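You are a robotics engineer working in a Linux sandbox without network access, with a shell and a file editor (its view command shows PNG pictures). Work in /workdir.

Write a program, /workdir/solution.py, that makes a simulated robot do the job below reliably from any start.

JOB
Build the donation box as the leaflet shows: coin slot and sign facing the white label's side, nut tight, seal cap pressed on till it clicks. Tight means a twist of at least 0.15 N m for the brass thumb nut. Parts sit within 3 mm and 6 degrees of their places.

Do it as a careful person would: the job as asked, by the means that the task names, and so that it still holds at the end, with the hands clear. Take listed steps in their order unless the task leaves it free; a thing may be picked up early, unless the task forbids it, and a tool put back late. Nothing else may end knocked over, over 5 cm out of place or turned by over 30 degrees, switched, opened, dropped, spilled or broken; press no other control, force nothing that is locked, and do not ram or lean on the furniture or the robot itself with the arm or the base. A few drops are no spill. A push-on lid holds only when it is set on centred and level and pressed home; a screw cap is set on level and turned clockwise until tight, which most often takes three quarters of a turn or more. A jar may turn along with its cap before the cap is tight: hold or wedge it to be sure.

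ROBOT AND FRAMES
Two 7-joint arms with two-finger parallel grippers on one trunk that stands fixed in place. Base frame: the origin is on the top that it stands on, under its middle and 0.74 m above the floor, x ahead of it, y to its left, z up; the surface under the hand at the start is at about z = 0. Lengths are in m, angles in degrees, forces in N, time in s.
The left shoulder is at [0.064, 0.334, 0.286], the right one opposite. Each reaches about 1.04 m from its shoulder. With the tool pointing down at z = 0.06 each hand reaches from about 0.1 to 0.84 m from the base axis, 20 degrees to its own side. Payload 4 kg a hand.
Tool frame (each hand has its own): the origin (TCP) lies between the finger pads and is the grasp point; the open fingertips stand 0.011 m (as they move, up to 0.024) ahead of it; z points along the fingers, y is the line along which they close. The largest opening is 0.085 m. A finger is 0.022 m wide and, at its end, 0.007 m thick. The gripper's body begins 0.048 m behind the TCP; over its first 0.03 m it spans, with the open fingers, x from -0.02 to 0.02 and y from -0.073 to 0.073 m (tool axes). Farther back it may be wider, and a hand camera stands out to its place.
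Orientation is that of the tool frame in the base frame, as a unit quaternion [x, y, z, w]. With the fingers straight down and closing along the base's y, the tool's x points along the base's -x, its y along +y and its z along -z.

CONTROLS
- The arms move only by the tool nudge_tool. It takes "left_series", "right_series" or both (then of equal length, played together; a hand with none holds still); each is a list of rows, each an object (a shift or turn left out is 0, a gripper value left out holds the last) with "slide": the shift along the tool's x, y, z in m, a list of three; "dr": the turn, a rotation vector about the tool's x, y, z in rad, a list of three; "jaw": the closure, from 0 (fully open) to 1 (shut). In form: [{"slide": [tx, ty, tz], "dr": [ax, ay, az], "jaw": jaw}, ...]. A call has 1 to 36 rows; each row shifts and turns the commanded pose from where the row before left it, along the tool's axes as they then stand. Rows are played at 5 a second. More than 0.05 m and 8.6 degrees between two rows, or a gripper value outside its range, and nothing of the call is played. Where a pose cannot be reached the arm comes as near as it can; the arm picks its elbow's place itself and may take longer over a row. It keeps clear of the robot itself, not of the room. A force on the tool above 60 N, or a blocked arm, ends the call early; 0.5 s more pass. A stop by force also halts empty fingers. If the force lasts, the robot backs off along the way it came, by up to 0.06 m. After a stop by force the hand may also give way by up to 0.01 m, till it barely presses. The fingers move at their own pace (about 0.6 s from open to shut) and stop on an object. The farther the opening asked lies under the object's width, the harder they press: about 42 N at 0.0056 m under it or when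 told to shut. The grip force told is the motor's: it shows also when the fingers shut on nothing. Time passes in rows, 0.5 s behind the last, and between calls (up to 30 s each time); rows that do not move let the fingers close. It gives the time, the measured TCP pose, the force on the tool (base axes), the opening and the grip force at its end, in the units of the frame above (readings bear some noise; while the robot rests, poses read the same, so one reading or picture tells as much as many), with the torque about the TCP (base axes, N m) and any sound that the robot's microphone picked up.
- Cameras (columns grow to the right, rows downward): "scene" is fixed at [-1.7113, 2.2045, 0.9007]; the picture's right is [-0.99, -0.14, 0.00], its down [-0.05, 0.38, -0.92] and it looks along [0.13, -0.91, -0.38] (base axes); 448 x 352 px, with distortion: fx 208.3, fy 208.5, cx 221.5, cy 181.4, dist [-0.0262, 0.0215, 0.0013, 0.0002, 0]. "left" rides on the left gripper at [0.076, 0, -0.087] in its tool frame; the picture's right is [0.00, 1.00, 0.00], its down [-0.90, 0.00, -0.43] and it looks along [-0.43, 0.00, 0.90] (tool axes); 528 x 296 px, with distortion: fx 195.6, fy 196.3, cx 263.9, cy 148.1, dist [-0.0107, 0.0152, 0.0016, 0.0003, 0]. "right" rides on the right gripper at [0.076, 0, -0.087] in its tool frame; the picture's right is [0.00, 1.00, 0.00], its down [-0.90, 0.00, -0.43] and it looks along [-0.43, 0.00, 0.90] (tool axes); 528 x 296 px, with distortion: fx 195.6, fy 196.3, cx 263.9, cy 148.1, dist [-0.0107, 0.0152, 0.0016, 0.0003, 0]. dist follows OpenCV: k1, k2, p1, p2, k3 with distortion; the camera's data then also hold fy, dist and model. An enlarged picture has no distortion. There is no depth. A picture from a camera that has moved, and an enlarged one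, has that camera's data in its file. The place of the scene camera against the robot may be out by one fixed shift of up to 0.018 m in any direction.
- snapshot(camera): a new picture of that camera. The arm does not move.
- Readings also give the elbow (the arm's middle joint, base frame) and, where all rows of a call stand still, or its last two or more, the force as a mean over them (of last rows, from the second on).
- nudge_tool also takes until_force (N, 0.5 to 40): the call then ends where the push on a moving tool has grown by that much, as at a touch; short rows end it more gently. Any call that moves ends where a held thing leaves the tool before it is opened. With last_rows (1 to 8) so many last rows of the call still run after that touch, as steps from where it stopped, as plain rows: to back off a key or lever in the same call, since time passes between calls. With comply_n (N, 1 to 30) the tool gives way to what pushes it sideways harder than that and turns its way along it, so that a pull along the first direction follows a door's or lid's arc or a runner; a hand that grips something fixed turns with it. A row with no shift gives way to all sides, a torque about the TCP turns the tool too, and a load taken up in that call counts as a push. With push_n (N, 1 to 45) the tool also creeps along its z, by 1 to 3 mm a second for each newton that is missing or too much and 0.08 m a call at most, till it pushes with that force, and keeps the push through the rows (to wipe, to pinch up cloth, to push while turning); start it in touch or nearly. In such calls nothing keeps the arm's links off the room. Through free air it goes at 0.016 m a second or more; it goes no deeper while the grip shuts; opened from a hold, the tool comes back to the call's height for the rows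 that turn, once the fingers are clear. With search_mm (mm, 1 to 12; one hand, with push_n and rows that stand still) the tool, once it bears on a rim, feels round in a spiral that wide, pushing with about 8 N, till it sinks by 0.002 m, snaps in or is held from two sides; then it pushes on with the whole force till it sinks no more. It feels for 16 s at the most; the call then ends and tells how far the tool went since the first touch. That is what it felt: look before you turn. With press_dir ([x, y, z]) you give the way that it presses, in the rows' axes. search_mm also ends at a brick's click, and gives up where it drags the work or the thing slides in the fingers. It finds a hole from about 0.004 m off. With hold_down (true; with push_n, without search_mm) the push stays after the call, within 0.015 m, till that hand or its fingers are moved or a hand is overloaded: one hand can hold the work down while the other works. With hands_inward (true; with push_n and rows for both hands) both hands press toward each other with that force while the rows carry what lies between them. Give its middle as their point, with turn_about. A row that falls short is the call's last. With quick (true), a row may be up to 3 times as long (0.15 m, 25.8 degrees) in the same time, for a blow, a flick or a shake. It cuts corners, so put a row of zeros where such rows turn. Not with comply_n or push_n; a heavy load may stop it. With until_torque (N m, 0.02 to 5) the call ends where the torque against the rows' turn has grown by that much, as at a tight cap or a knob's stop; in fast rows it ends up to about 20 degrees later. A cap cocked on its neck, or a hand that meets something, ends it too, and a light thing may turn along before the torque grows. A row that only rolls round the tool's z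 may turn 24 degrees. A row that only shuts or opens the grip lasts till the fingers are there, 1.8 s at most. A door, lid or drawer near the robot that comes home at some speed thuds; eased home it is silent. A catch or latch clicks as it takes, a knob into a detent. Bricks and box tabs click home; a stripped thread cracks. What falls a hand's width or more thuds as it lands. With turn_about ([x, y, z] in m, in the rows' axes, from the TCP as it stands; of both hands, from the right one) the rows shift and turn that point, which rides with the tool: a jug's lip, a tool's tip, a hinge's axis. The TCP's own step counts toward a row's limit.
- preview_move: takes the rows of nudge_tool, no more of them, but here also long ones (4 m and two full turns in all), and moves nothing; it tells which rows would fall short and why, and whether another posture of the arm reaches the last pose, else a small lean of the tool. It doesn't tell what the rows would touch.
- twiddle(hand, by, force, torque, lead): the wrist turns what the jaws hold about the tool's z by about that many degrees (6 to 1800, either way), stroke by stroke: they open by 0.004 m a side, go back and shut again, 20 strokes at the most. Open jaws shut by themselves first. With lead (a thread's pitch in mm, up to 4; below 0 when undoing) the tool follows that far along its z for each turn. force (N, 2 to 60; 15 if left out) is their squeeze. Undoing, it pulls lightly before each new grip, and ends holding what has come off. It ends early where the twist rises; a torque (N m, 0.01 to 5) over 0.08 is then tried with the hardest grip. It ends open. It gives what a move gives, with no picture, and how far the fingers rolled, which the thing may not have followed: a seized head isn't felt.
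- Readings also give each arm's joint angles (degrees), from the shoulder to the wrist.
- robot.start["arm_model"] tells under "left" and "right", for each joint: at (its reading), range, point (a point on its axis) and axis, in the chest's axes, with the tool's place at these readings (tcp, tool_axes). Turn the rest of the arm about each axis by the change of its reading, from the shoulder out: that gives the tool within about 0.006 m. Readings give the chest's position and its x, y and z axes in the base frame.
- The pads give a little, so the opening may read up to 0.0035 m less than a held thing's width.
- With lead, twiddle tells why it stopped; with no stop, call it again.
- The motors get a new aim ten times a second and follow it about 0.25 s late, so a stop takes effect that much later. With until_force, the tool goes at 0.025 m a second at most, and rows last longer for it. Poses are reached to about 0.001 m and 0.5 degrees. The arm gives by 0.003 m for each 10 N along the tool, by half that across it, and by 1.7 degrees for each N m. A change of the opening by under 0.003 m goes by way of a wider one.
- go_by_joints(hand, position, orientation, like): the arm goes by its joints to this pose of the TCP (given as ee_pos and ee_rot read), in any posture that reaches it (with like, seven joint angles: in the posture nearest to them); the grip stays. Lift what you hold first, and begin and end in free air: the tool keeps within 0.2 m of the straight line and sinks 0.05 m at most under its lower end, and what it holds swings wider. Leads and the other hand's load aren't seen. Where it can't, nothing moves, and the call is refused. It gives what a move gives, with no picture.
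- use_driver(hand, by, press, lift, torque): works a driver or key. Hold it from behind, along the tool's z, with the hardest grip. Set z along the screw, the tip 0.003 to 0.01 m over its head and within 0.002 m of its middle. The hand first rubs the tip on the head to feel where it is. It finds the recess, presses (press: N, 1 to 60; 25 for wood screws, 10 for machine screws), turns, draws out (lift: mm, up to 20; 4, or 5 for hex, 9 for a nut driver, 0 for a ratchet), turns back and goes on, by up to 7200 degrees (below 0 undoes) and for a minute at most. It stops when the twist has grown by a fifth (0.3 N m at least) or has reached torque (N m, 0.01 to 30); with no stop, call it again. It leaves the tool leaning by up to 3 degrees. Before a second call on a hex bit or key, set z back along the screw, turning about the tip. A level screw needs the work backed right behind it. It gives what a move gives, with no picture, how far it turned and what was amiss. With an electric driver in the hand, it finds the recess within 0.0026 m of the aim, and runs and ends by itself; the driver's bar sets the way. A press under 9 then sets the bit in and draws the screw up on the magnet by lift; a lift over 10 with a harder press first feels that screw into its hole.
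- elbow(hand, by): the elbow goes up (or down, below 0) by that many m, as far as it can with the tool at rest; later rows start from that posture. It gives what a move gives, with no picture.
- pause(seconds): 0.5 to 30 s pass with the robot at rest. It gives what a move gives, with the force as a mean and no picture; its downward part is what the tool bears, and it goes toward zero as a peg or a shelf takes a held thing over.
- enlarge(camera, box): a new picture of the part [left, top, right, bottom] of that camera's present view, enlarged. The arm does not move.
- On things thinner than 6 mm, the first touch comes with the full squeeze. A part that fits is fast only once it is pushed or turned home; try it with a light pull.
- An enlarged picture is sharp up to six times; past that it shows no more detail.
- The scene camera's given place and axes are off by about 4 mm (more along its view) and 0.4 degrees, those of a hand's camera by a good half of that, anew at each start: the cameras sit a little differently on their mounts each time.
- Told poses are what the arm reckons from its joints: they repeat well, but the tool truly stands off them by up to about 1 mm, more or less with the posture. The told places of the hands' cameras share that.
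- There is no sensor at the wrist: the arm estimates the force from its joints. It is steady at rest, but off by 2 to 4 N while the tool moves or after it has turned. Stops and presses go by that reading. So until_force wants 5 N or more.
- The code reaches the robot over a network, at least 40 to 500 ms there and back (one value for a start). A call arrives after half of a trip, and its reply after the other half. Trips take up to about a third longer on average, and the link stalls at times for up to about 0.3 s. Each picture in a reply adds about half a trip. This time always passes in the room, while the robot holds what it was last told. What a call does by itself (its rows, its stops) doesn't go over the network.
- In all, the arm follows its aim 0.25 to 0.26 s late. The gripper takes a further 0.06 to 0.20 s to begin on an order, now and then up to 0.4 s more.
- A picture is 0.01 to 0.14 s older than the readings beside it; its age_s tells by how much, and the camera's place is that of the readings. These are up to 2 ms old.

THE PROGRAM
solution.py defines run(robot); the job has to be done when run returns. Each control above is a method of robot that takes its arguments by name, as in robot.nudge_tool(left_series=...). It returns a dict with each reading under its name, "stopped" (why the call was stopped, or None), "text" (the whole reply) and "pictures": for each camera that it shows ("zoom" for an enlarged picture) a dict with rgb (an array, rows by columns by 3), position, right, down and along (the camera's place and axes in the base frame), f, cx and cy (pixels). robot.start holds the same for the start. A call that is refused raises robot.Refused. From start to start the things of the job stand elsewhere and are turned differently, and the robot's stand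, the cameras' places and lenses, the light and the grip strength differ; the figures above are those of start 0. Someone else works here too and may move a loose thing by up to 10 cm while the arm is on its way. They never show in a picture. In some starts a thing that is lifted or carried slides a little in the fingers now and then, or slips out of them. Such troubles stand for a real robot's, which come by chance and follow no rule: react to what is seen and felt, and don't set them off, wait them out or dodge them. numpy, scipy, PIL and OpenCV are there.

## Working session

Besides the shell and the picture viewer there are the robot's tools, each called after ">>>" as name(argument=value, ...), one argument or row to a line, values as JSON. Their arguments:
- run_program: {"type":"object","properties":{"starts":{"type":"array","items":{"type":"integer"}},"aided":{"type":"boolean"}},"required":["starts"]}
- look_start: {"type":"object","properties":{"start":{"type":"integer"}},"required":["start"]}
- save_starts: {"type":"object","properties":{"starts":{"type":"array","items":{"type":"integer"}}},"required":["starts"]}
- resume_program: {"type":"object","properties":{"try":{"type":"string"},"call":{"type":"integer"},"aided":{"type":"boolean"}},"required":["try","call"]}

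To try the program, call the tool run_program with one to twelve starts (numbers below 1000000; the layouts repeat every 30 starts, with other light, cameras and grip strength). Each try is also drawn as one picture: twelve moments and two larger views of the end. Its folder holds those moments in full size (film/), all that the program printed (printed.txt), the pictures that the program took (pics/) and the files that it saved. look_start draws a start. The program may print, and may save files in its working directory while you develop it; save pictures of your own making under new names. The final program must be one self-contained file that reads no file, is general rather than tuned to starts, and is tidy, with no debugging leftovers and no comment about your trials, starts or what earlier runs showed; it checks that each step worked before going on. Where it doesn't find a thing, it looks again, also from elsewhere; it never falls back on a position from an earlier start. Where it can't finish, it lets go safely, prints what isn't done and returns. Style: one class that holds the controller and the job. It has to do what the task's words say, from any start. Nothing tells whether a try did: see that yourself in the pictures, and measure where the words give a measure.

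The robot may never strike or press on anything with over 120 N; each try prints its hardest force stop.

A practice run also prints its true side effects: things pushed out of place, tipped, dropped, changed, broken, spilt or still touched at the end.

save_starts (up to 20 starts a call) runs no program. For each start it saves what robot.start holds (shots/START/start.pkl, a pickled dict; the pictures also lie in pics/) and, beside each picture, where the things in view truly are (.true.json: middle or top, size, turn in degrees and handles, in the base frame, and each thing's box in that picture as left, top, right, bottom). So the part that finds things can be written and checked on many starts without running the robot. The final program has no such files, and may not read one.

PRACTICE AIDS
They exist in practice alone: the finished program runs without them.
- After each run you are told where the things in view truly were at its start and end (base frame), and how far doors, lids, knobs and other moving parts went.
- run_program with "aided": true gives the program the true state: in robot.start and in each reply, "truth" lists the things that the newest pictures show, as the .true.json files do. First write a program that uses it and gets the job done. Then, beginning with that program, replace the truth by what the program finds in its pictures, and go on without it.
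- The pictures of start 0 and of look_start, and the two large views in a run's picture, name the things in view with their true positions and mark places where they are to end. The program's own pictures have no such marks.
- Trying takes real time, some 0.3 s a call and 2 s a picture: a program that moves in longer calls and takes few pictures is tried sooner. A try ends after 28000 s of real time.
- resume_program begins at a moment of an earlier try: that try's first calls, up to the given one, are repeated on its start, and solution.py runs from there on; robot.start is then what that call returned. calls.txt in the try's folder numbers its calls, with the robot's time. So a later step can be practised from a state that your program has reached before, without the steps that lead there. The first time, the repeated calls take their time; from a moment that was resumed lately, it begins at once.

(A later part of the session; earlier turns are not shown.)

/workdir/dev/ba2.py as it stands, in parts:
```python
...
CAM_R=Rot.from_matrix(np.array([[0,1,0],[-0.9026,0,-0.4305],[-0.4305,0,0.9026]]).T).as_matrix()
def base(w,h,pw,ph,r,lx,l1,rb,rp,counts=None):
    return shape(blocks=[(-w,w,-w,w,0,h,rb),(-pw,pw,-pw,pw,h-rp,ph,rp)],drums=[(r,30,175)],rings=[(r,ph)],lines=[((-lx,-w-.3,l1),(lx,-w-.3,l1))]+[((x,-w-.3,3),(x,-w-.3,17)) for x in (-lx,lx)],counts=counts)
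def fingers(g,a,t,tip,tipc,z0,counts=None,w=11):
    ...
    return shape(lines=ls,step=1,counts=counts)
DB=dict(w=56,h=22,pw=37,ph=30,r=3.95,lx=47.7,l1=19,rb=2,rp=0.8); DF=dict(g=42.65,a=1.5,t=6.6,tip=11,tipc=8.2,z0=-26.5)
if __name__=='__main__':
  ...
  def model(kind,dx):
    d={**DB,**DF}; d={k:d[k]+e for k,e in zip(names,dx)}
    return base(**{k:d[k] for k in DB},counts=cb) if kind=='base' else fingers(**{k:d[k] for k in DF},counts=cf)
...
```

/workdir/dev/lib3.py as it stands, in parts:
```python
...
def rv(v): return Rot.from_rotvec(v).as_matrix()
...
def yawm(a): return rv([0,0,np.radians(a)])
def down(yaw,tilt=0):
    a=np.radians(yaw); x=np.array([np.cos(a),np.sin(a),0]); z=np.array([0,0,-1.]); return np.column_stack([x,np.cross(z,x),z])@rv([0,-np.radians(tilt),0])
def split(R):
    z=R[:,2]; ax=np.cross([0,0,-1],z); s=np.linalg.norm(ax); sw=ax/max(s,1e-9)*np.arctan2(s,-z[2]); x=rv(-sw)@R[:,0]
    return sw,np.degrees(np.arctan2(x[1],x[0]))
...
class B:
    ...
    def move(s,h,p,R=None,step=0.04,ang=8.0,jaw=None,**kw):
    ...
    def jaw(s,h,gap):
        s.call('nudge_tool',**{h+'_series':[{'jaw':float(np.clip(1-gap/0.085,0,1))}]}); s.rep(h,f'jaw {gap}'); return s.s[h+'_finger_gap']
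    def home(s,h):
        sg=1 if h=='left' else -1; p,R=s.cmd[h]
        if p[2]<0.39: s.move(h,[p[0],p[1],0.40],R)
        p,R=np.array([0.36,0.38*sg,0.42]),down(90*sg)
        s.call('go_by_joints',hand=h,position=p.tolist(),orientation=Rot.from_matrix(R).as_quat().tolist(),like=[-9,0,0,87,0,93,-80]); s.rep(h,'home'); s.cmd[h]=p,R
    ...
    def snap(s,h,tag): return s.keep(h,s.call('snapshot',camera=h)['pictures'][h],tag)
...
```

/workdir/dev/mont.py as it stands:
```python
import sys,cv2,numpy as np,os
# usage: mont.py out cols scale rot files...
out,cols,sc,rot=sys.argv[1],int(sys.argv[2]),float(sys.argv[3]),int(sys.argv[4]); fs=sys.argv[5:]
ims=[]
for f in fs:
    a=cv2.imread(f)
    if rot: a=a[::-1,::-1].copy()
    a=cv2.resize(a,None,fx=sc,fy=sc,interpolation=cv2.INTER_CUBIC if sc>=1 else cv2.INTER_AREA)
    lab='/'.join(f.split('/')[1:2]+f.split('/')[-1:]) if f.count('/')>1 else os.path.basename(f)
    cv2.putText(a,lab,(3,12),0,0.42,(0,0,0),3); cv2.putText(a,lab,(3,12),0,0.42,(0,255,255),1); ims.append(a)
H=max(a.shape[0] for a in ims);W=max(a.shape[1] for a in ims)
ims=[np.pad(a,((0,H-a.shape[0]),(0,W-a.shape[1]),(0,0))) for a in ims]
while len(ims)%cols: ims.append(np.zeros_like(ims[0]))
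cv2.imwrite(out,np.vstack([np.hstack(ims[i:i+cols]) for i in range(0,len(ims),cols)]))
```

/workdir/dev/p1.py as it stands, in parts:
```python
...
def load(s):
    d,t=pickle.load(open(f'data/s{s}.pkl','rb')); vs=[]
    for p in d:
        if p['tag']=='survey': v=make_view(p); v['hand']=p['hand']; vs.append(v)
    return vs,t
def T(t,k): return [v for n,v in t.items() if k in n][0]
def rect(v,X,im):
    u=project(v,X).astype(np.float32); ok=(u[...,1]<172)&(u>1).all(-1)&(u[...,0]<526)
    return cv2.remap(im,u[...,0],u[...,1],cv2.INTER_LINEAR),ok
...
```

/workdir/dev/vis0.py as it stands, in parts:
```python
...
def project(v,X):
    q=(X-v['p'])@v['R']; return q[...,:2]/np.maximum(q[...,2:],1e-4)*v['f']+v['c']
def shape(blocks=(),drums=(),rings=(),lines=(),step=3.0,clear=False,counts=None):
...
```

View /workdir/tmp/a.png

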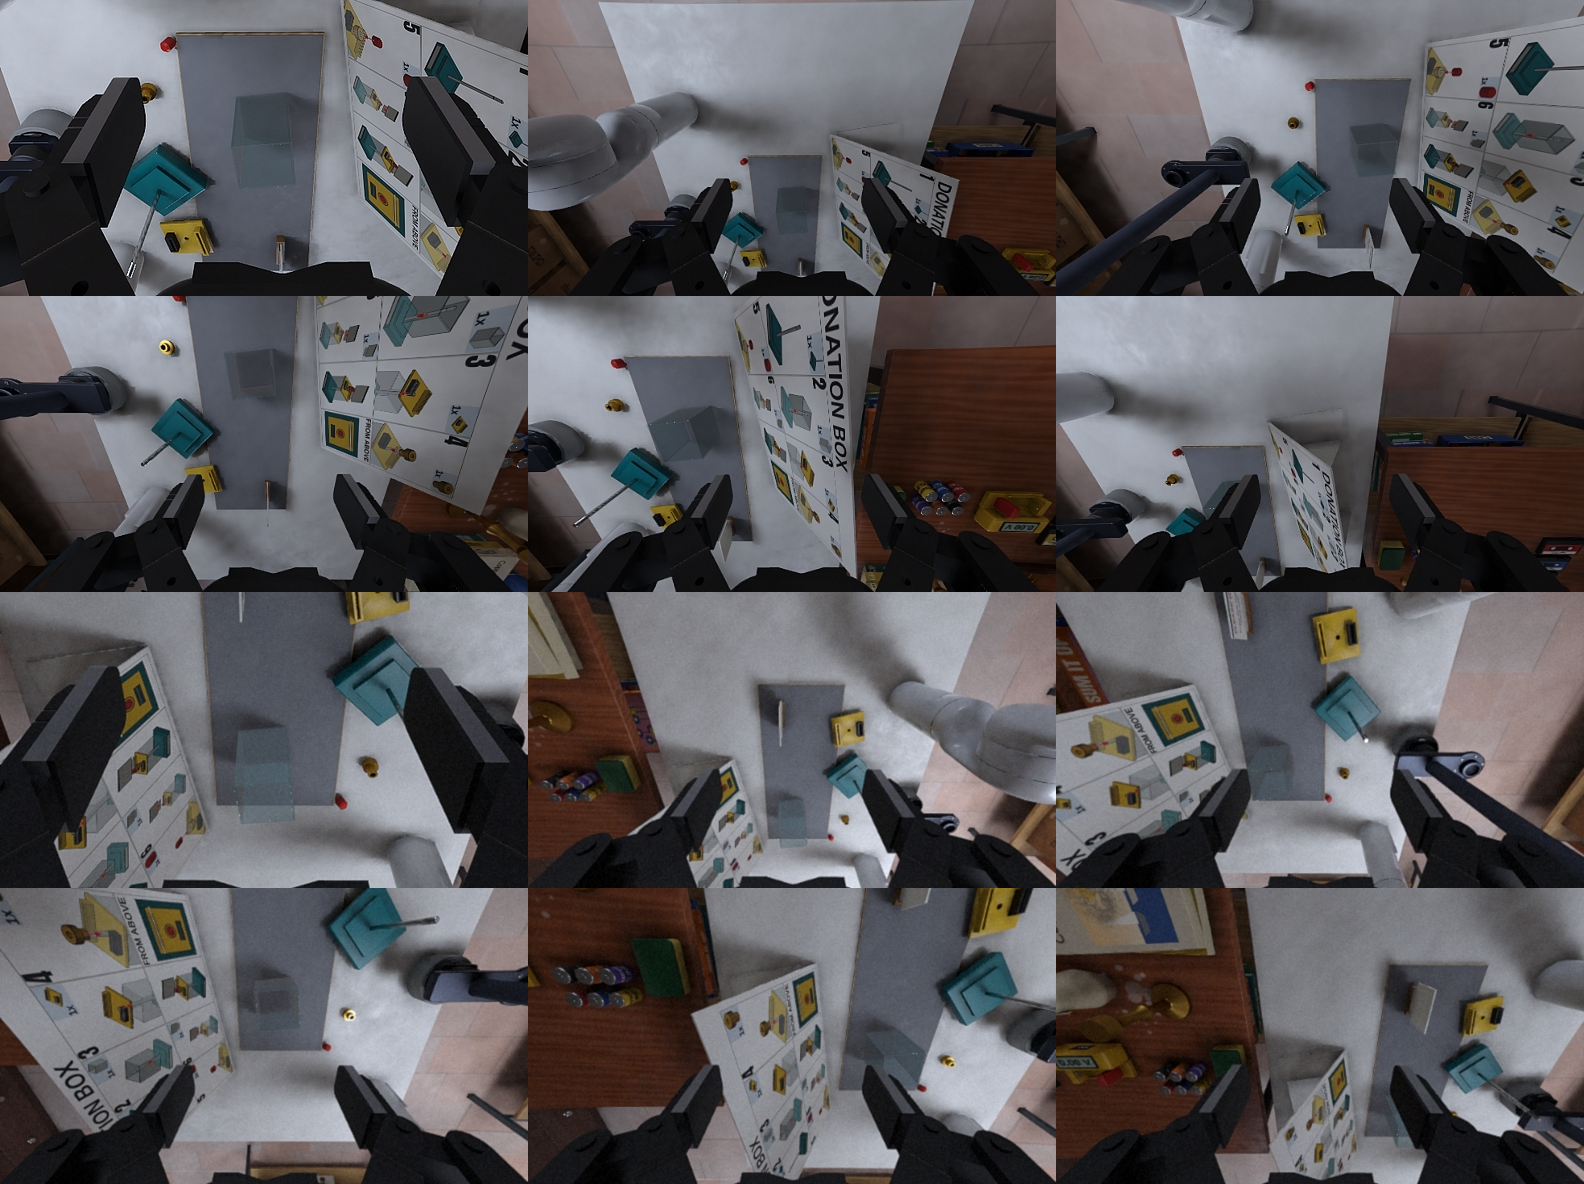

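```bash
cd /workdir; python3 - <<'E'
import pickle
for s in range(30):
    d,t=pickle.load(open(f'data/s{s}.pkl','rb'))
    o=f'{s:2d}'
    for k in ('board','leaflet','box base','case','slot lid','thumb nut','seal cap','sign'):
        v=[v for n,v in t.items() if k in n]
        if not v: o+=' | none'; continue
        v=v[0]; o+=f" |{k.split()[-1][:3]} {v['centre'][0]*100:.0f},{v['centre'][1]*100:.0f},{v['yaw']:.0f}"+(f" t{v['tilt']}" if v['tilt'] else '')
    print(o)
E
ls runs/005_start15/ | head -40; ls runs/007_start4 | head -40
```

```text
 0 |boa 34,-9,-90 |lea 59,17,-82 |bas 18,-9,24 t3 |cas 36,4,-84 |lid 46,-32,-31 t6 |nut 21,15,117 |cap 25,4,64 |sig 38,-29,-90
 1 |boa 28,-9,-90 |lea 54,16,-92 |bas 12,-5,88 t4 |cas 30,4,-84 |lid 24,-31,100 |nut 14,19,46 |cap 15,6,96 |sig 34,-29,-90
 2 |boa 41,2,-180 |lea 69,-27,-176 |bas 41,5,-180 |cas 62,18,35 t4 |lid 47,18,2 |nut 36,14,-78 |cap 64,0,90 |sig 21,-4,-180
 3 |boa 24,-4,-90 |lea 51,22,-87 |bas 20,-4,-90 |cas 26,9,-84 |lid 19,-18,0 |nut 10,16,-173 |cap 36,10,157 |sig 28,-24,-90
 4 |boa 34,6,-90 |lea 62,17,-91 |bas 30,6,-90 |cas 36,19,-84 |lid 47,-18,75 t6 |nut 21,12,139 |cap 48,14,163 |sig 38,-14,-90
 5 |boa 34,-4,-90 |lea 60,20,-90 |bas 30,-4,-90 |cas 36,9,-84 |lid 26,-26,25 |nut 17,12,-174 t180 |cap 48,6,156 |sig 38,-24,-90
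 6 |boa 31,-8,-89 |lea 55,18,-85 |bas 27,-8,-89 |cas 12,13,177 |lid 26,-21,1 |nut 12,-7,-4 |cap 16,21,142 |sig 36,-28,-89
 7 |boa 29,-9,-90 |lea 57,17,-93 |bas 14,-16,95 t4 |cas 31,4,-84 |lid 26,-35,17 |nut 19,3,-82 |cap 13,-5,-136 |sig 34,-29,-90
 8 |boa 28,-4,-90 |lea 57,21,-91 |bas 25,-4,-90 |cas 12,15,-178 |lid 24,-18,0 |nut 46,-10,158 |cap 16,-5,164 |sig 34,-24,-90
 9 |boa 34,-14,-90 |lea 60,15,-86 |bas 30,-14,-90 |cas 17,-10,-175 |lid 30,-39,-103 |nut 28,19,79 |cap 25,-4,-136 |sig 38,-34,-90
10 |boa 24,0,-89 |lea 51,28,-84 |bas 21,0,-89 |cas 26,13,-83 |lid 20,-22,71 |nut 12,14,91 |cap 11,19,-23 |sig 29,-20,-89
11 |boa 51,2,180 |lea 82,-24,175 |bas 52,17,-17 t3 |cas 64,-0,-174 |lid 27,-11,-178 t9 |nut 77,19,-21 t180 |cap 49,-17,-18 |sig 31,-4,180
12 |boa 51,2,-180 |lea 65,-26,179 |bas 47,17,177 t5 |cas 64,15,-10 t6 |lid 26,6,-164 |nut 76,16,-114 |cap 74,0,90 |sig 31,-4,-180
13 |boa 34,6,-90 |lea 63,25,-92 |bas 30,6,-90 |cas 36,19,-84 |lid 30,-20,-142 |nut 18,4,-159 |cap 49,19,114 |sig 38,-14,-90
14 |boa 34,-9,-90 |lea 59,7,-81 |bas 17,-10,-47 t3 |cas 36,4,-84 |lid 20,-25,-78 t7 |nut 17,9,-107 t180 |cap 21,18,-137 t27 |sig 38,-29,-90
15 |boa 51,2,-180 |lea 83,-23,-179 |bas 51,5,-180 |cas 65,18,122 |lid 29,3,-87 |nut 57,-12,32 |cap 57,14,155 |sig 31,-4,-180
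16 |boa 51,2,-180 |lea 76,-26,177 |bas 51,5,-180 |cas 64,-0,-174 |lid 30,8,-177 |nut 77,18,-18 t180 |cap 59,-11,41 |sig 31,-4,-180
17 |boa 28,-9,-90 |lea 55,21,-97 |bas 25,-9,-90 |cas 30,4,-84 |lid 16,-27,91 t8 |nut 15,10,-97 |cap 16,-5,-127 |sig 34,-29,-90
18 |boa 34,-9,-90 |lea 62,13,-89 |bas 30,-9,-90 |cas 36,4,-84 |lid 20,-27,-3 t7 |nut 25,17,-148 |cap 17,16,14 |sig 38,-29,-90
19 |boa 28,-9,-90 |lea 57,9,-92 |bas 12,-14,89 |cas 30,4,-84 |lid 20,-32,-5 |nut 12,15,-109 t180 |cap 18,4,54 |sig 34,-29,-90
20 |boa 30,0,-87 |lea 56,14,-94 |bas 26,0,-87 |cas 13,4,81 |lid 26,-13,3 |nut 15,20,9 |cap 21,14,134 |sig 36,-19,-87
21 |boa 34,-4,-90 |lea 59,15,-91 |bas 30,-4,-90 |cas 36,9,-84 |lid 17,-5,-88 |nut 20,11,35 |cap 21,19,148 |sig 38,-24,-90
22 |boa 34,-4,-90 |lea 59,24,-80 |bas 30,-4,-90 |cas 36,9,-84 |lid 20,-21,-100 t6 |nut 17,12,-147 |cap 20,4,26 |sig 38,-24,-90
23 |boa 34,-4,-90 |lea 58,24,-90 |bas 17,-4,45 t3 |cas 36,9,-84 |lid 31,-25,11 |nut 21,18,-164 |cap 49,-1,-41 |sig 38,-24,-90
24 |boa 34,-4,-90 |lea 60,18,-88 |bas 18,-6,73 t3 |cas 36,9,-84 |lid 27,-26,-29 |nut 24,6,-101 |cap 20,13,-82 t90 |sig 38,-24,-90
25 |boa 34,-9,-90 |lea 61,13,-84 |bas 30,-9,-90 |cas 18,14,-91 |lid 20,-23,178 t7 |nut 16,0,67 t180 |cap 34,14,180 |sig 38,-29,-90
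26 |boa 34,-10,-90 |lea 60,20,-93 |bas 17,-7,1 |cas 36,3,-84 |lid 29,-24,0 |nut 21,14,48 |cap 22,6,-155 |sig 39,-30,-90
27 |boa 41,2,-180 |lea 61,-26,177 |bas 48,17,169 t4 |cas 67,17,-89 |lid 21,5,171 |nut 59,15,-99 |cap 46,-12,37 |sig 21,-4,-180
28 |boa 34,-14,-90 |lea 60,-1,-85 |bas 30,-14,-90 |cas 17,-6,4 |lid 20,-26,81 t6 |nut 16,11,162 t180 |cap 46,-6,73 |sig 38,-34,-90
29 |boa 30,-21,135 |lea 34,-61,131 |bas 51,-18,-138 t4 |cas 38,-32,141 |lid 23,0,48 |nut 58,-31,137 |cap 58,-44,-174 |sig 12,-10,135
calls.txt
film
film.png
pics
printed.txt
solution.py
z01_base.pkl
z01_base.png
z02_base.pkl
z02_base.png
z03_rod.pkl
z03_rod.png
z04_cap.pkl
z04_cap.png
z05_rodtop.pkl
z05_rodtop.png
z06_lidtop.pkl
z06_lidtop.png
z07_signtop.pkl
z07_signtop.png
z08_lidside.pkl
z08_lidside.png
z09_sign.pkl
z09_sign.png
z10_sign.pkl
z10_sign.png
z11_case.pkl
z11_case.png
z12_nutside.pkl
z12_nutside.png
z13_signback.pkl
z13_signback.png
z14_stand.pkl
z14_stand.png
calls.txt
film
film.png
log.txt
pics
printed.txt
solution.py
z01_wide.pkl
z01_wide.png
z02_fingers.pkl
z02_fingers.png
z03_base.pkl
z03_base.png
z04_base.pkl
z04_base.png
z05_base.pkl
z05_base.png
z06_base.pkl
z06_base.png
z07_base.pkl
z07_base.png
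z08_base.pkl
z08_base.png
z09_fingers.pkl
z09_fingers.png
z10_wide.pkl
z10_wide.png
z11_fingers.pkl
z11_fingers.png
z12_base.pkl
z12_base.png
z13_base.pkl
z13_base.png
z14_base.pkl
z14_base.png
z15_base.pkl
z15_base.png
z16_base.pkl
z16_base.png
z17_base.pkl
```

```bash
cd /workdir; python3 dev/mont.py tmp/a.png 3 1 0 runs/005_start15/z{01,04,05,06,07,08,09,11,12,13,14,10}*.png
```

```text
(no output)
```

View /workdir/tmp/a.png

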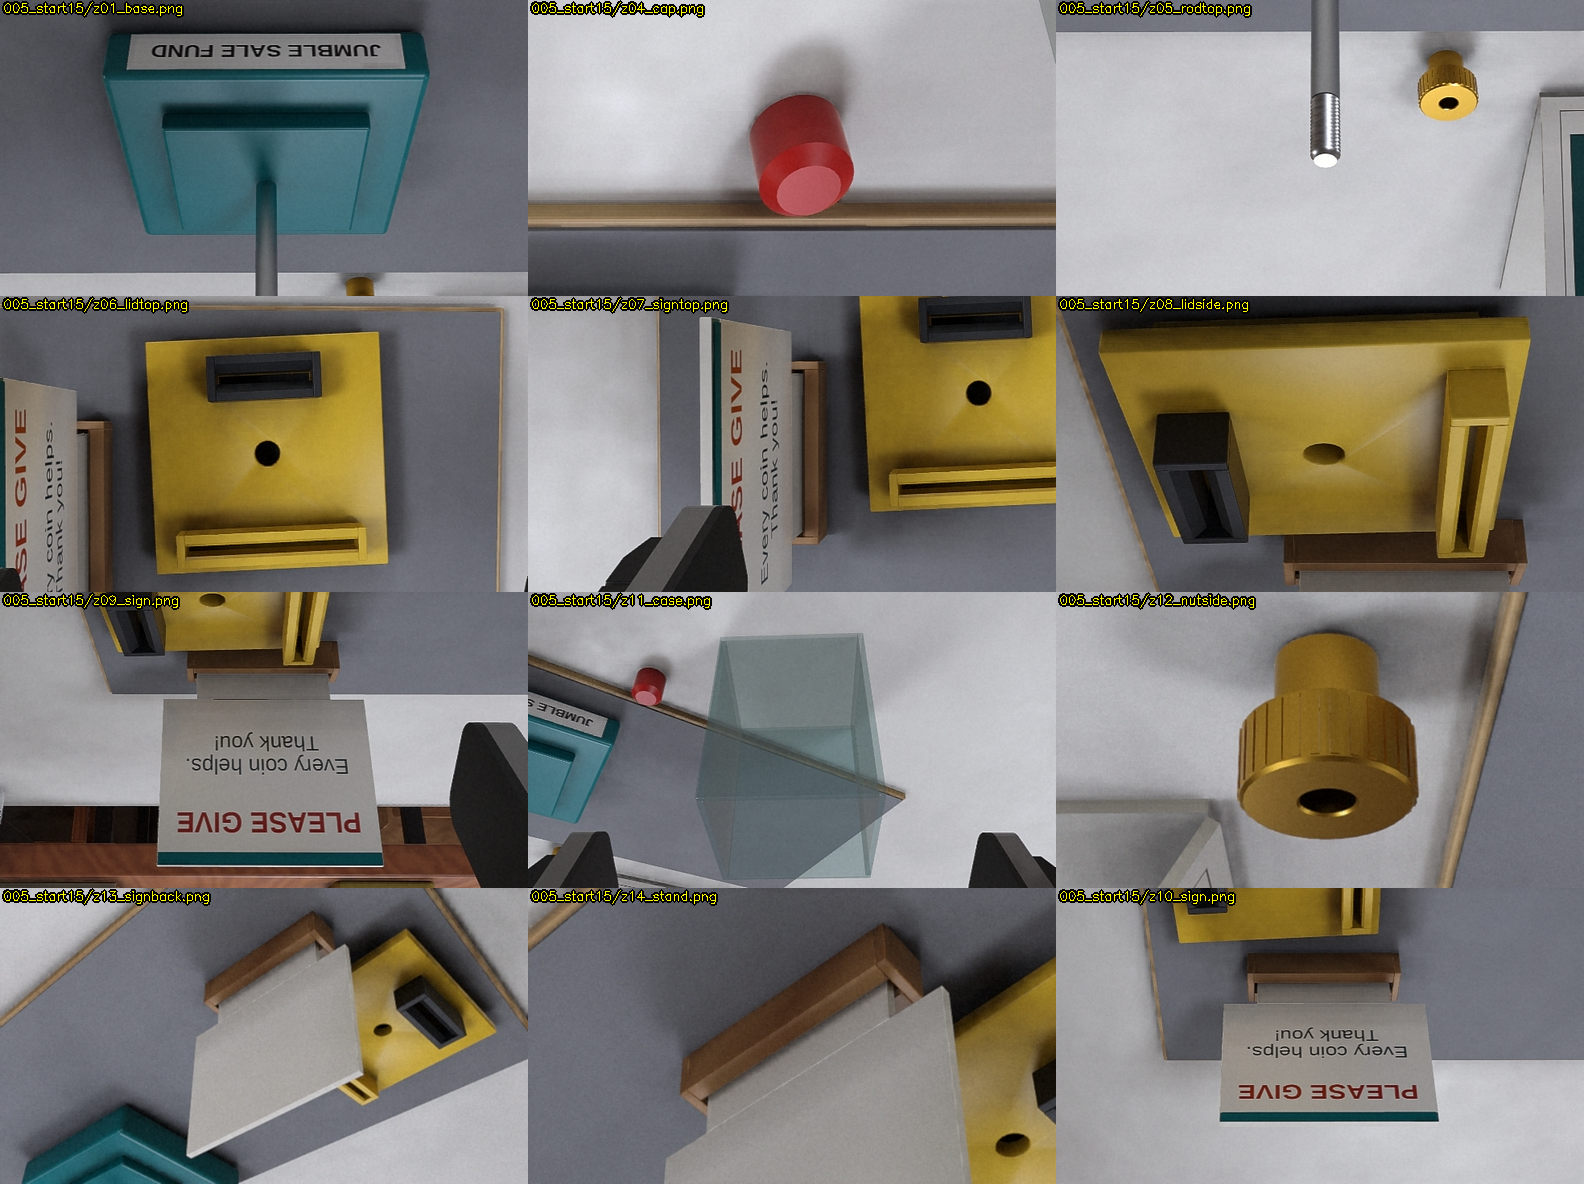

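```bash
cd /workdir; cat > dev/col.py <<'E'
import sys;sys.path.insert(0,'dev')
from p1 import *
acc={}
for s in range(30):
    vs,t=load(s)
    for h in('left','right'):
        a=np.vstack([v['rgb'][:170].reshape(-1,3) for v in vs if v['hand']==h]).astype(np.float32); m=a.min(1); w=np.median(a[(m>np.percentile(m,75))&(a.max(1)<250)],0); w/=w.mean()
        for v in vs:
            if v['hand']!=h: continue
            f=cv2.GaussianBlur(v['rgb'].astype(np.float32),(0,0),1)/w; W=np.percentile(f[:170].min(2),87)
            def add(k,P):
                u=project(v,np.array(P,float)); 
                if (u>4).all() and u[0]<522 and u[1]<168: acc.setdefault(k,[]).append(np.r_[f[int(round(u[1])),int(round(u[0]))],W])
            def loc(k,P): o=T(t,k); return np.array([*o['centre'][:2],o['foot_top_z'][0]])+yawm(o['yaw'])@np.array(P)/1000
            add('base',loc('box base',(30,0,26)));add('lid',loc('slot lid',(20,0,15)));add('nut',T(t,'thumb')['centre']);add('cap',T(t,'seal cap')['centre'])
            add('case',T(t,'coin case')['centre']);add('board',loc('board',(-255,85,7)));add('board',loc('board',(255,85,7)));add('board',loc('board',(80,85,7)));add('table',(0.3,0.4,0));add('sign',loc('appeal',(0,0,35)))
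for k,a in acc.items():
    a=np.array(a); R,G,B,W=a.T; M=a[:,:3].max(1)+1
    print(k,len(a),*[f"{n} {np.round(np.percentile(x,[3,15,50,85,97]),2)}" for n,x in (('G-R',(G-R)/M),('G-B',(G-B)/M),('V',M/W))])
E
python3 dev/col.py
sed -e 's/def base(w,h,pw,ph,r,lx,l1,rb,rp,counts=None)/def base(w,h,pw,ph,r,lx,l1,rb,rp,b0,counts=None)/; s/(-w,w,-w,w,0,h,rb)/(-w,w,-w,w,b0,h,rb)/; s/DB=dict(w=56,h=22,pw=37,ph=30,r=3.95,lx=47.7,l1=19,rb=2,rp=0.8)/DB=dict(w=56,h=24,pw=37,ph=32,r=3.95,lx=47.7,l1=21,rb=2,rp=0.8,b0=2)/; s/sig\[names.index(.tip.)\]=0.3/sig[names.index("tip")]=1;sig[names.index("h")]=.05;sig[names.index("ph")]=.05/' dev/ba2.py > dev/ba3.py; time python3 dev/ba3.py | tail -16
python3 - <<'E'
import pickle
s=pickle.load(open('/workdir/shots/0/start.pkl','rb')) if __import__('os').path.exists('/workdir/shots/0/start.pkl') else None
print(s['arm_model']['left']['range'], s['arm_model']['left']['point'][:2]); print(s['text'][-600:])
E
```

```text
board 372 G-R [-0.07 -0.    0.01  0.03  0.04] G-B [-0.07 -0.06 -0.05 -0.04  0.07] V [0.4  0.52 0.62 0.66 0.73]
table 60 G-R [-0.08 -0.02 -0.    0.    0.01] G-B [-0.01 -0.    0.    0.02  0.04] V [0.74 0.87 0.97 0.99 1.02]
nut 143 G-R [-0.35 -0.32 -0.25 -0.11 -0.03] G-B [0.24 0.38 0.46 0.5  0.52] V [0.34 0.42 0.62 1.03 1.36]
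cap 147 G-R [-0.76 -0.73 -0.66 -0.54 -0.41] G-B [-0.02 -0.01  0.    0.01  0.02] V [0.53 0.66 0.8  0.9  0.97]
case 123 G-R [-0.02 -0.01  0.01  0.1   0.14] G-B [-0.07 -0.06 -0.03  0.01  0.02] V [0.4  0.43 0.5  0.8  0.9 ]
base 138 G-R [0.24 0.36 0.63 0.75 0.84] G-B [-0.1  -0.09 -0.07 -0.07 -0.06] V [0.41 0.49 0.57 0.66 0.85]
lid 124 G-R [-0.2  -0.18 -0.16 -0.14 -0.12] G-B [0.35 0.44 0.55 0.59 0.61] V [0.75 0.82 0.94 1.02 1.15]
sign 112 G-R [-0.12 -0.07 -0.03 -0.01  0.  ] G-B [0.   0.03 0.04 0.07 0.1 ] V [0.37 0.54 0.73 0.85 0.9 ]
{'w': 55.51, 'h': 23.95, 'pw': 36.35, 'ph': 31.97, 'r': 3.9, 'lx': 47.2, 'l1': 21.44, 'rb': 2.01, 'rp': -0.66, 'b0': 2.36, 'g': 42.62, 'a': 1.42, 't': 6.49, 'tip': 10.77, 'tipc': 7.16, 'z0': -26.67} f -0.0
{'w': 55.5, 'h': 23.91, 'pw': 36.48, 'ph': 32.01, 'r': 3.89, 'lx': 47.0, 'l1': 21.43, 'rb': 1.83, 'rp': 0.03, 'b0': 2.42, 'g': 42.59, 'a': 1.4, 't': 6.47, 'tip': 10.69, 'tipc': 7.05, 'z0': -26.74} f -0.0
{'w': 55.52, 'h': 23.93, 'pw': 36.4, 'ph': 31.99, 'r': 3.88, 'lx': 47.07, 'l1': 21.39, 'rb': 2.0, 'rp': -0.3, 'b0': 2.32, 'g': 42.61, 'a': 1.41, 't': 6.49, 'tip': 10.81, 'tipc': 7.19, 'z0': -26.64} f -0.0
[[ 0.53  0.91  2.68 -0.13  0.07 -0.1 ]
 [-0.18 -0.07  2.76 -0.06  0.07  0.05]
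 [-0.3  -1.5   5.72  0.2  -0.09 -0.12]
 [-1.29  2.69 -3.06  0.01 -0.1   0.13]
 [ 2.89  1.69 -3.05  0.17 -0.4  -0.07]
 [-1.7  -1.03 -0.71  0.12 -0.12 -0.11]
 [-0.83  0.26 -3.68  0.07  0.23 -0.04]
 [-0.51  0.34 -6.85  0.05 -0.11  0.29]]
[[-0.35 -0.15 -0.77]
 [ 0.14 -1.03 -0.55]
 [ 0.39 -0.01  1.22]
 [ 0.49  0.04 -1.01]]
[ 0.07  0.01  0.   -0.01  0.04 -0.03] [0.41 0.38 0.22 0.73 0.71 0.18]
[[-175.0, 175.0], [-126.0, 126.0], [-175.0, 175.0], [2.0, 145.0], [-175.0, 175.0], [-117.0, 117.0], [-175.0, 175.0]] [[0.06, 0.33, -0.1283], [0.0636, 0.334, 0.0]]
force: [0.0, 0.0, 0.0]
left_moment: [0.0, 0.0, 0.0]
left_finger_gap: 0.0853
left_grip_force: 0.1
left_joint angles: [41.6, 29.6, 3.6, 56.2, -1.8, 94.4, 141.4]
left_elbow: [0.2189, 0.1961, 0.6511]
right_ee_pos: [0.4912, -0.381, 0.3064]
right_ee_rot: [-0.001, 1.0, 0.0, 0.001]
right_wrist_force: [0.0, 0.0, 0.0]
right_moment: [0.0, 0.0, 0.0]
right_finger_gap: 0.0853
right_grip_force: 0.0
right_joint angles: [37.6, 28.3, 70.5, 86.9, -26.8, 83.6, -146.2]
right_elbow: [0.228, -0.2131, 0.6542]
chest position: [0.0, -0.0001, 0.2857]
chest axes: [[1.0, -0.0004, 0.0], [0.0004, 1.0, 0.0], [0.0, 0.0, 1.0]]
real	0m43.271s
user	1m13.615s
sys	0m1.248s
```

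```bash
cd /workdir; python3 - <<'E'
import sys;sys.path.insert(0,'dev')
from p1 import *
import glob
st=[]
for s in range(30):
    vs,t=load(s); L=T(t,'leaflet'); u,w=np.meshgrid(np.arange(-0.24,0.24,0.0005),np.arange(0.32,-0.02,-0.0005)); a=np.radians(63)
    P=np.dstack([u,-0.0965+w*np.cos(a)+0.001,w*np.sin(a)])@yawm(L['yaw']).T+[*L['centre'][:2],0]
    for v in vs:
        n=yawm(L['yaw'])@[0,-np.sin(a),np.cos(a)]; d=v['p']-P[340,480]
        if d@n/np.linalg.norm(d)>0.75:
            im,ok=rect(v,P,v['rgb']); im=im.astype(np.float16); im[~ok]=np.nan; st.append(im)
    if s<1: print(L)
    assert L['size']==[0.42,0.193,0.265]
print(len(st)); m=np.nan_to_num(np.nanmean(np.array(st[:60],np.float32),0)); m=(m*1.5).clip(0,255).astype(np.uint8)[...,::-1].copy()
for x in range(-200,201,50): cv2.putText(m,str(x),((x+240)*2,675),0,0.4,(0,0,255)); m[655:665,(x+240)*2]=(0,0,255)
for y in range(0,301,50): cv2.putText(m,str(y),(0,(320-y)*2),0,0.4,(0,0,255)); m[(320-y)*2,25:40]=(0,0,255)
cv2.imwrite('tmp/a.png',m)
E
```

```text
{'name': 'donation box leaflet', 'centre': [0.592, 0.17, 0.133], 'size': [0.42, 0.193, 0.265], 'yaw': -82.0, 'tilt': 0, 'foot_top_z': [0.0, 0.265]}
84<stdin>:14: RuntimeWarning: Mean of empty slice
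```

View /workdir/tmp/a.png

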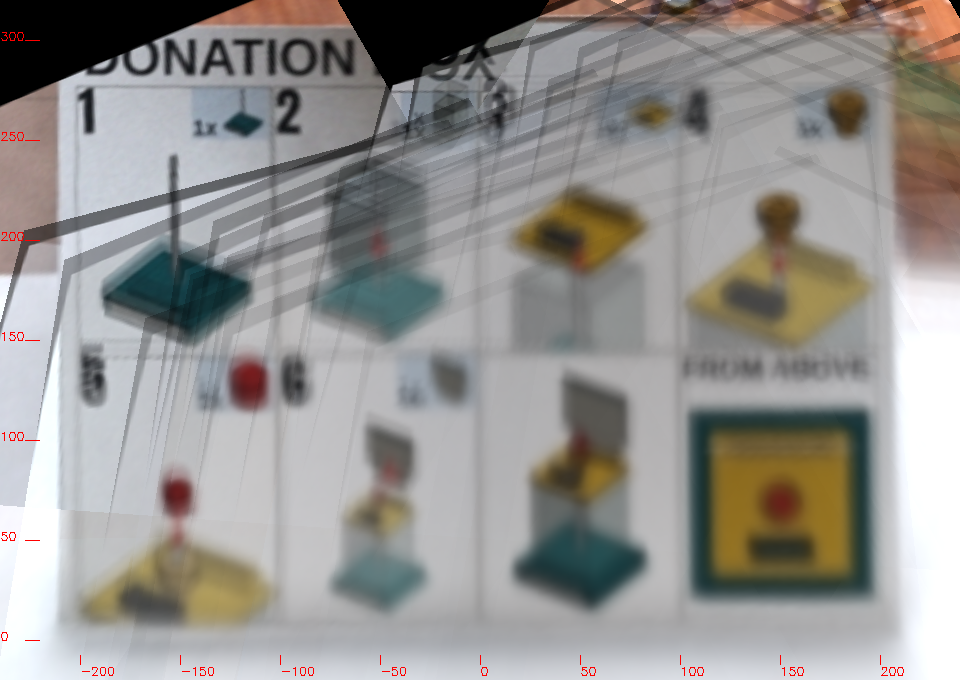

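```bash
cd /workdir; python3 - <<'E'
import re
p='src/b_models.py'; s=open(p).read()
a=s.index('    "board"'); b=s.index('    "base"')
s=s[:a]+'''    "board": shape([(-280, 280, -110, 110, 0, 7, "grey")], step=10,
                   colour=None, coarse=20, rock=0.1, rests=rests((0, 180, 5))),
    "leaflet": shape([(-210, 210, 0, 305, 0, 0, None), (106, 196, 21, 115, 1, 1, None),
                      (115, 186, 31, 106, 2, 2, "yellow"), (-175, -125, 165, 190, 2, 2, "teal")],
                     lines=[((x, 10, 1), (x, 276, 1)) for x in (-102, 0, 102)]
                     + [((-202, y, 1), (202, y, 1)) for y in (143, 276)], step=12, clear=True,
                     solids=[(-212, 212, -2, 308, -4, 2), (-212, 212, 95, 220, -165, -4)],
                     colour=None, coarse=20, rock=0.3, rests=rests((60, 360, 5))),
'''+s[b:]
open(p,'w').write(s)
p='src/a_geometry.py'; s=open(p).read()
s=s.replace('''        for axis, side in product(range(3), (-1, 1)):
            spread = [[side] if k == axis else [-0.6, 0, 0.6] for k in range(3)]
            face = span.mean(1) + lattice(*spread) * (np.diff(span)[:, 0] / 2)
            if colour and np.delete(np.diff(span), axis).min() > 4:
                spots += [(spot + 0.1 * side * np.eye(3)[axis], colour) for spot in face]
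''','''        inner = [np.linspace(a, b, 2 * int((b - a) / (4 * step) + 0.6) + 1)[1::2] for a, b in span]
        for axis in range(3 if colour else 0):
            faces = inner[:axis] + [span[axis] + (-0.1, 0.1)] + inner[axis + 1:]
            spots += [(spot, colour) for spot in lattice(*faces)]
''').replace('solids=None, clear=False, **more','solids=None, clear=False, rock=4, **more').replace('drums=drums,\n','drums=drums, rock=rock,\n')
open(p,'w').write(s)
p='src/d_vision.py'; s=open(p).read()
s=s.replace('''            pose, slips = self.fit(model, guess, views, model.coarse * 0.7, 4, screens)
''','''            pose, slips = self.fit(model, guess, views, (0.7 * model.coarse,) * 2 + (model.rock,),
                                   (model.rock, model.rock, 4), screens)
''')
open(p,'w').write(s)
E
sed -i 's/(-45, 45, -1.7, -1.7, 90, 96, "teal")\], step=3/(-45, 45, -1.7, -1.7, 90, 96, "teal")], step=2.5/' src/b_models.py
(python3 dev/o1.py 14 2 > tmp/1.txt 2>&1 & python3 dev/o1.py 11 29 > tmp/2.txt 2>&1; wait; cat tmp/1.txt tmp/2.txt)
```

```text
14 leaflet [-20.1  -3.3  -0.4] -0.1 60.4 0.68/0.98/6.5 0.26/0.66/2.6 0.25/0.63/4.9 0.27/0.37/6.2 12.3s
14 board [ 1.9  0.9 -7.5] -0.0 0.0 0.75/0.92/8.0 0.55/0.70/4.5 0.50/0.71/5.6 0.47/0.71/8.1 4.5s
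14 base [ 0.1  0.3 -0.6] 0.2 0.0 0.71/0.94/8.2 0.71/0.92/8.2 0.71/0.85/8.3 0.70/0.86/8.3 5.5s
14 lid [ 1.3 -0.4 -1.9] -0.4 -1.4 0.68/0.93/5.9 0.57/0.89/5.8 0.57/0.89/5.8 0.56/0.89/5.9 6.1s
numpy/_core/fromnumeric.py:3860: RuntimeWarning: Mean of empty slice.
  return _methods._mean(a, axis=axis, dtype=dtype,
numpy/_core/_methods.py:136: RuntimeWarning: invalid value encountered in divide
  ret = um.true_divide(
Traceback (most recent call last):
  File "/workdir/dev/o1.py", line 9, in <module>
    f=J.search(m,vs,places,m.rests,things,4); P[k]=f[0][1]
  File "tmp/all.py", line 351, in search
    scores, turned = self.scan(model, views, places, turns, screens)
                     ~~~~~~~~~^^^^^^^^^^^^^^^^^^^^^^^^^^^^^^^^^^^^^^
  File "tmp/all.py", line 305, in scan
    cell = int(np.clip(round(model.coarse * view.focal[0] / norm(middle - eye)), 1, 24))
                       ~~~~~^^^^^^^^^^^^^^^^^^^^^^^^^^^^^^^^^^^^^^^^^^^^^^^^^^^
ValueError: cannot convert float NaN to integer
11 leaflet [ 1.9 21.  -0.5] -0.4 60.0 0.56/0.71/4.3 0.25/0.61/6.1 0.22/0.65/4.8 0.25/0.07/6.1 12.7s
11 board [ 0.3  1.1 -7.6] 0.1 0.1 0.68/0.80/9.2 0.68/0.80/9.2 0.41/0.57/8.9 0.39/0.59/8.2 4.0s
11 base [-0.5  0.7 -0.4] 0.4 0.3 0.70/0.91/8.2 0.69/0.83/8.1 0.68/0.83/8.0 0.68/0.80/8.1 5.7s
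11 lid [ 0.8  1.7 -4.4] -179.7 165.5 0.58/0.76/8.8 0.57/0.77/8.8 0.57/0.76/8.8 0.57/0.75/8.8 6.8s
numpy/_core/fromnumeric.py:3860: RuntimeWarning: Mean of empty slice.
  return _methods._mean(a, axis=axis, dtype=dtype,
numpy/_core/_methods.py:136: RuntimeWarning: invalid value encountered in divide
  ret = um.true_divide(
Traceback (most recent call last):
  File "/workdir/dev/o1.py", line 9, in <module>
    f=J.search(m,vs,places,m.rests,things,4); P[k]=f[0][1]
  File "tmp/all.py", line 351, in search
    scores, turned = self.scan(model, views, places, turns, screens)
                     ~~~~~~~~~^^^^^^^^^^^^^^^^^^^^^^^^^^^^^^^^^^^^^^
  File "tmp/all.py", line 305, in scan
    cell = int(np.clip(round(model.coarse * view.focal[0] / norm(middle - eye)), 1, 24))
                       ~~~~~^^^^^^^^^^^^^^^^^^^^^^^^^^^^^^^^^^^^^^^^^^^^^^^^^^^
ValueError: cannot convert float NaN to integer
```

```bash
cd /workdir; sed -i 's/\[\*thing\[:2, 3\], 1e6\]/[*thing[:2, 3], 2e4]/' src/d_vision.py
(python3 dev/o1.py 14 2 > tmp/1.txt 2>&1 & python3 dev/o1.py 11 29 > tmp/2.txt 2>&1; wait; cat tmp/1.txt tmp/2.txt | grep -v -e leaflet -e board -e base)
```

```text
14 lid [ 1.3 -0.4 -1.9] -0.4 -1.4 0.68/0.93/5.9 0.57/0.89/5.8 0.57/0.89/5.8 0.56/0.89/5.9 6.6s
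14 sign [-155.5  336.1    1.2] 0.2 2.3 0.43/0.90/8.5 0.41/0.90/9.4 0.41/0.90/9.1 0.38/0.91/8.1 7.6s
14 case [ 0.6  0.8 -0.3] 0.9 0.1 0.44/0.00/8.3 0.30/0.00/8.3 0.29/0.00/8.0 0.25/0.00/7.7 18.5s
14 nut [ 1.   0.9 -0.3] 0.0 -0.6 0.71/0.64/7.6 0.62/0.54/7.5 0.60/0.56/7.5 0.52/0.63/7.6 3.1s
14 cap [ 0.9  1.1 -1.3] 0.2 -3.9 0.73/0.74/7.9 0.72/0.76/7.9 0.73/0.74/7.9 0.71/0.70/8.0 2.2s
2 lid [-0.5 -0.5 -3.7] -90.5 177.4 0.60/0.88/8.8 0.60/0.88/8.8 0.60/0.87/8.8 0.60/0.86/8.7 5.4s
2 sign [-0.4  0.6  0.8] 0.6 0.6 0.68/0.89/8.5 0.67/0.91/8.4 0.31/0.96/8.5 0.17/0.93/9.9 6.3s
2 case [-0.8 -0.9 -0.1] -0.3 0.4 0.57/0.00/7.3 0.32/0.00/7.2 0.30/0.00/8.2 0.27/0.00/8.7 17.8s
2 nut [-0.1 -0.  -0.4] -0.0 1.8 0.77/0.59/8.4 0.60/0.49/8.4 0.54/0.60/8.2 0.50/0.50/8.4 2.7s
2 cap [-0.8  0.8  0.4] 0.3 22.1 0.76/0.86/8.0 0.76/0.85/8.0 0.73/0.84/8.0 0.73/0.83/8.0 1.8s
11 lid [ 0.8  1.7 -4.4] -179.7 165.5 0.58/0.76/8.8 0.57/0.77/8.8 0.57/0.76/8.8 0.57/0.75/8.8 7.2s
11 sign [0.5 3.8 0.9] 0.0 4.2 0.66/0.91/8.0 0.64/0.93/8.0 0.43/0.95/8.3 0.22/0.97/8.8 7.9s
11 case [0.4 1.2 0.3] 1.0 0.5 0.49/0.00/8.2 0.30/0.00/8.3 0.25/0.00/8.2 0.24/0.00/8.3 17.4s
11 nut [-0.4  0.8  0.1] -0.0 -0.8 0.65/0.59/6.9 0.62/0.61/7.0 0.61/0.57/7.1 0.45/0.72/6.9 2.8s
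11 cap [ 0.1  0.8 -2.1] -0.0 0.4 0.70/0.55/8.7 0.68/0.58/8.7 0.67/0.56/8.8 0.68/0.55/8.7 2.0s
29 lid [  49.5 -479.9   -2.5] 173.9 173.6 0.55/0.38/3.0 0.56/0.36/3.0 0.54/0.38/3.0 0.47/0.32/2.0 5.1s
29 sign [ 284.7 -185.3    1.1] -172.8 3.8 0.37/0.91/6.2 0.34/0.88/6.2 0.29/0.91/8.1 0.22/0.91/8.0 6.6s
29 case [-0.5 -0.8 -0.7] 1.3 0.5 0.50/0.00/4.1 0.36/0.00/5.2 0.30/0.00/5.9 0.21/0.00/8.3 17.0s
29 nut [-0.2 -1.1 -1.1] -0.0 0.7 0.79/0.67/4.2 0.54/0.99/1.9 0.48/1.00/1.8 0.57/0.67/4.1 2.1s
29 cap [-0.8 -1.3 -0.2] 0.0 2.6 0.73/0.64/3.7 0.71/0.68/3.8 0.70/0.64/3.7 0.68/0.64/3.8 1.6s
```

```bash
cd /workdir; cat > dev/o2.py <<'E'
exec(open('dev/off.py').read())
vs,t=load(29)
ims=[]
for v in [vs[i] for i in (1,2,7,8)]:
    c=J.colour_maps(v)
    ims.append(np.hstack([v.rgb.clip(0,255)[...,::-1],np.dstack([c[0],c[1],c[2]])*255,np.dstack([c[3],c[4],c[5]])*255]))
cv2.imwrite('tmp/a.png',np.vstack(ims).astype(np.uint8))
E
python3 dev/o2.py; grep -e leaflet -e board -e base tmp/2.txt | tail -3
```

```text
29 leaflet [-2.287e+02  5.245e+02 -5.000e-01] -85.2 60.1 0.25/0.64/5.7 0.28/0.53/6.1 0.22/0.63/5.5 0.18/0.68/5.9 10.7s
29 board [ 0.6  2.1 -7.5] 0.1 0.0 0.70/0.90/4.8 0.55/0.88/4.4 0.46/0.74/5.3 0.38/0.60/5.5 4.1s
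29 base [-0.2 -0.8 -0.6] 0.2 -0.2 0.72/0.93/8.0 0.72/0.85/7.9 0.72/0.81/7.9 0.73/0.79/7.9 5.6s
```

View /workdir/tmp/a.png

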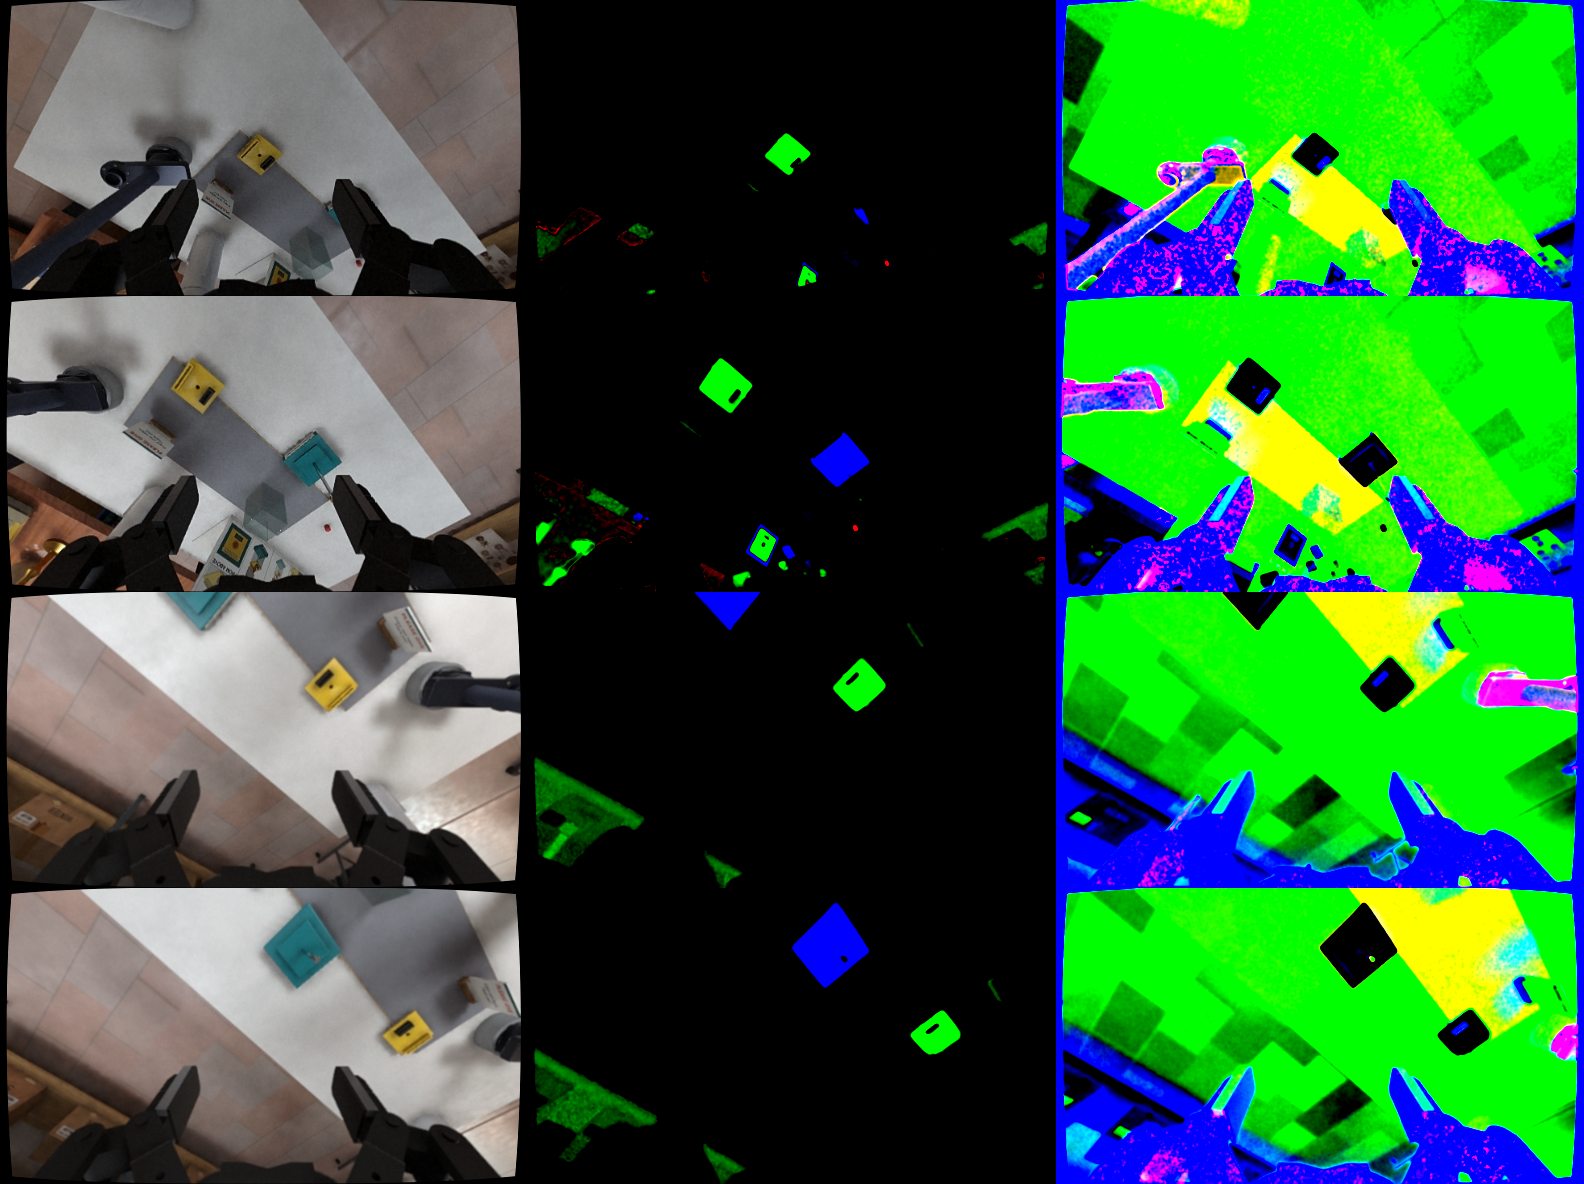

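```bash
cd /workdir; cat > dev/e16.py <<'E'
def run(robot):
    b=B(robot)
    for h in ('left','right'):
        p,R=b.cmd[h]
        if p[2]<0.39: b.move(h,[p[0],p[1],0.40],R,jaw=0)
    for h in ('left','right'): b.home(h)
    b.move('left',[0.38,0.12,0.40],down(90,90)); b.jaw('left',0.016)
    b.move('right',[0.38,-0.12,0.40],down(-90,90)@rv([0,0,np.pi/2])); b.jaw('right',0.043)
    b.move('left',[0.38,0.0245,0.40])
    for y in (-0.07,-0.05,-0.04,-0.032,-0.028):
        rows=b.rows('right',[0.38,y,0.40],b.cmd['right'][1],0.005)
        print(y,robot.preview_move(right_series=rows)['text'][:200])
        r=b.move('right',[0.38,y,0.40],step=0.005,until_force=10); print(r['right_ee_pos'],r['stopped'],list(r['pictures']))
    print(b.jaw('right',0.027)); print(b.jaw('left',0.036))
    b.snap('right','r'); b.snap('left','l')
    b.move('left',[0.38,0.12,0.40])
    print(robot.preview_move(left_series=[{'slide':[0,0,0.3]}])['text'][:400])
    print(robot.preview_move(left_series=[{'slide':[0.9,0,0.0]}])['text'][:400])
    print(b.s['text'])
E
cat dev/lib3.py dev/e16.py > solution.py
```

```text
(no output)
```

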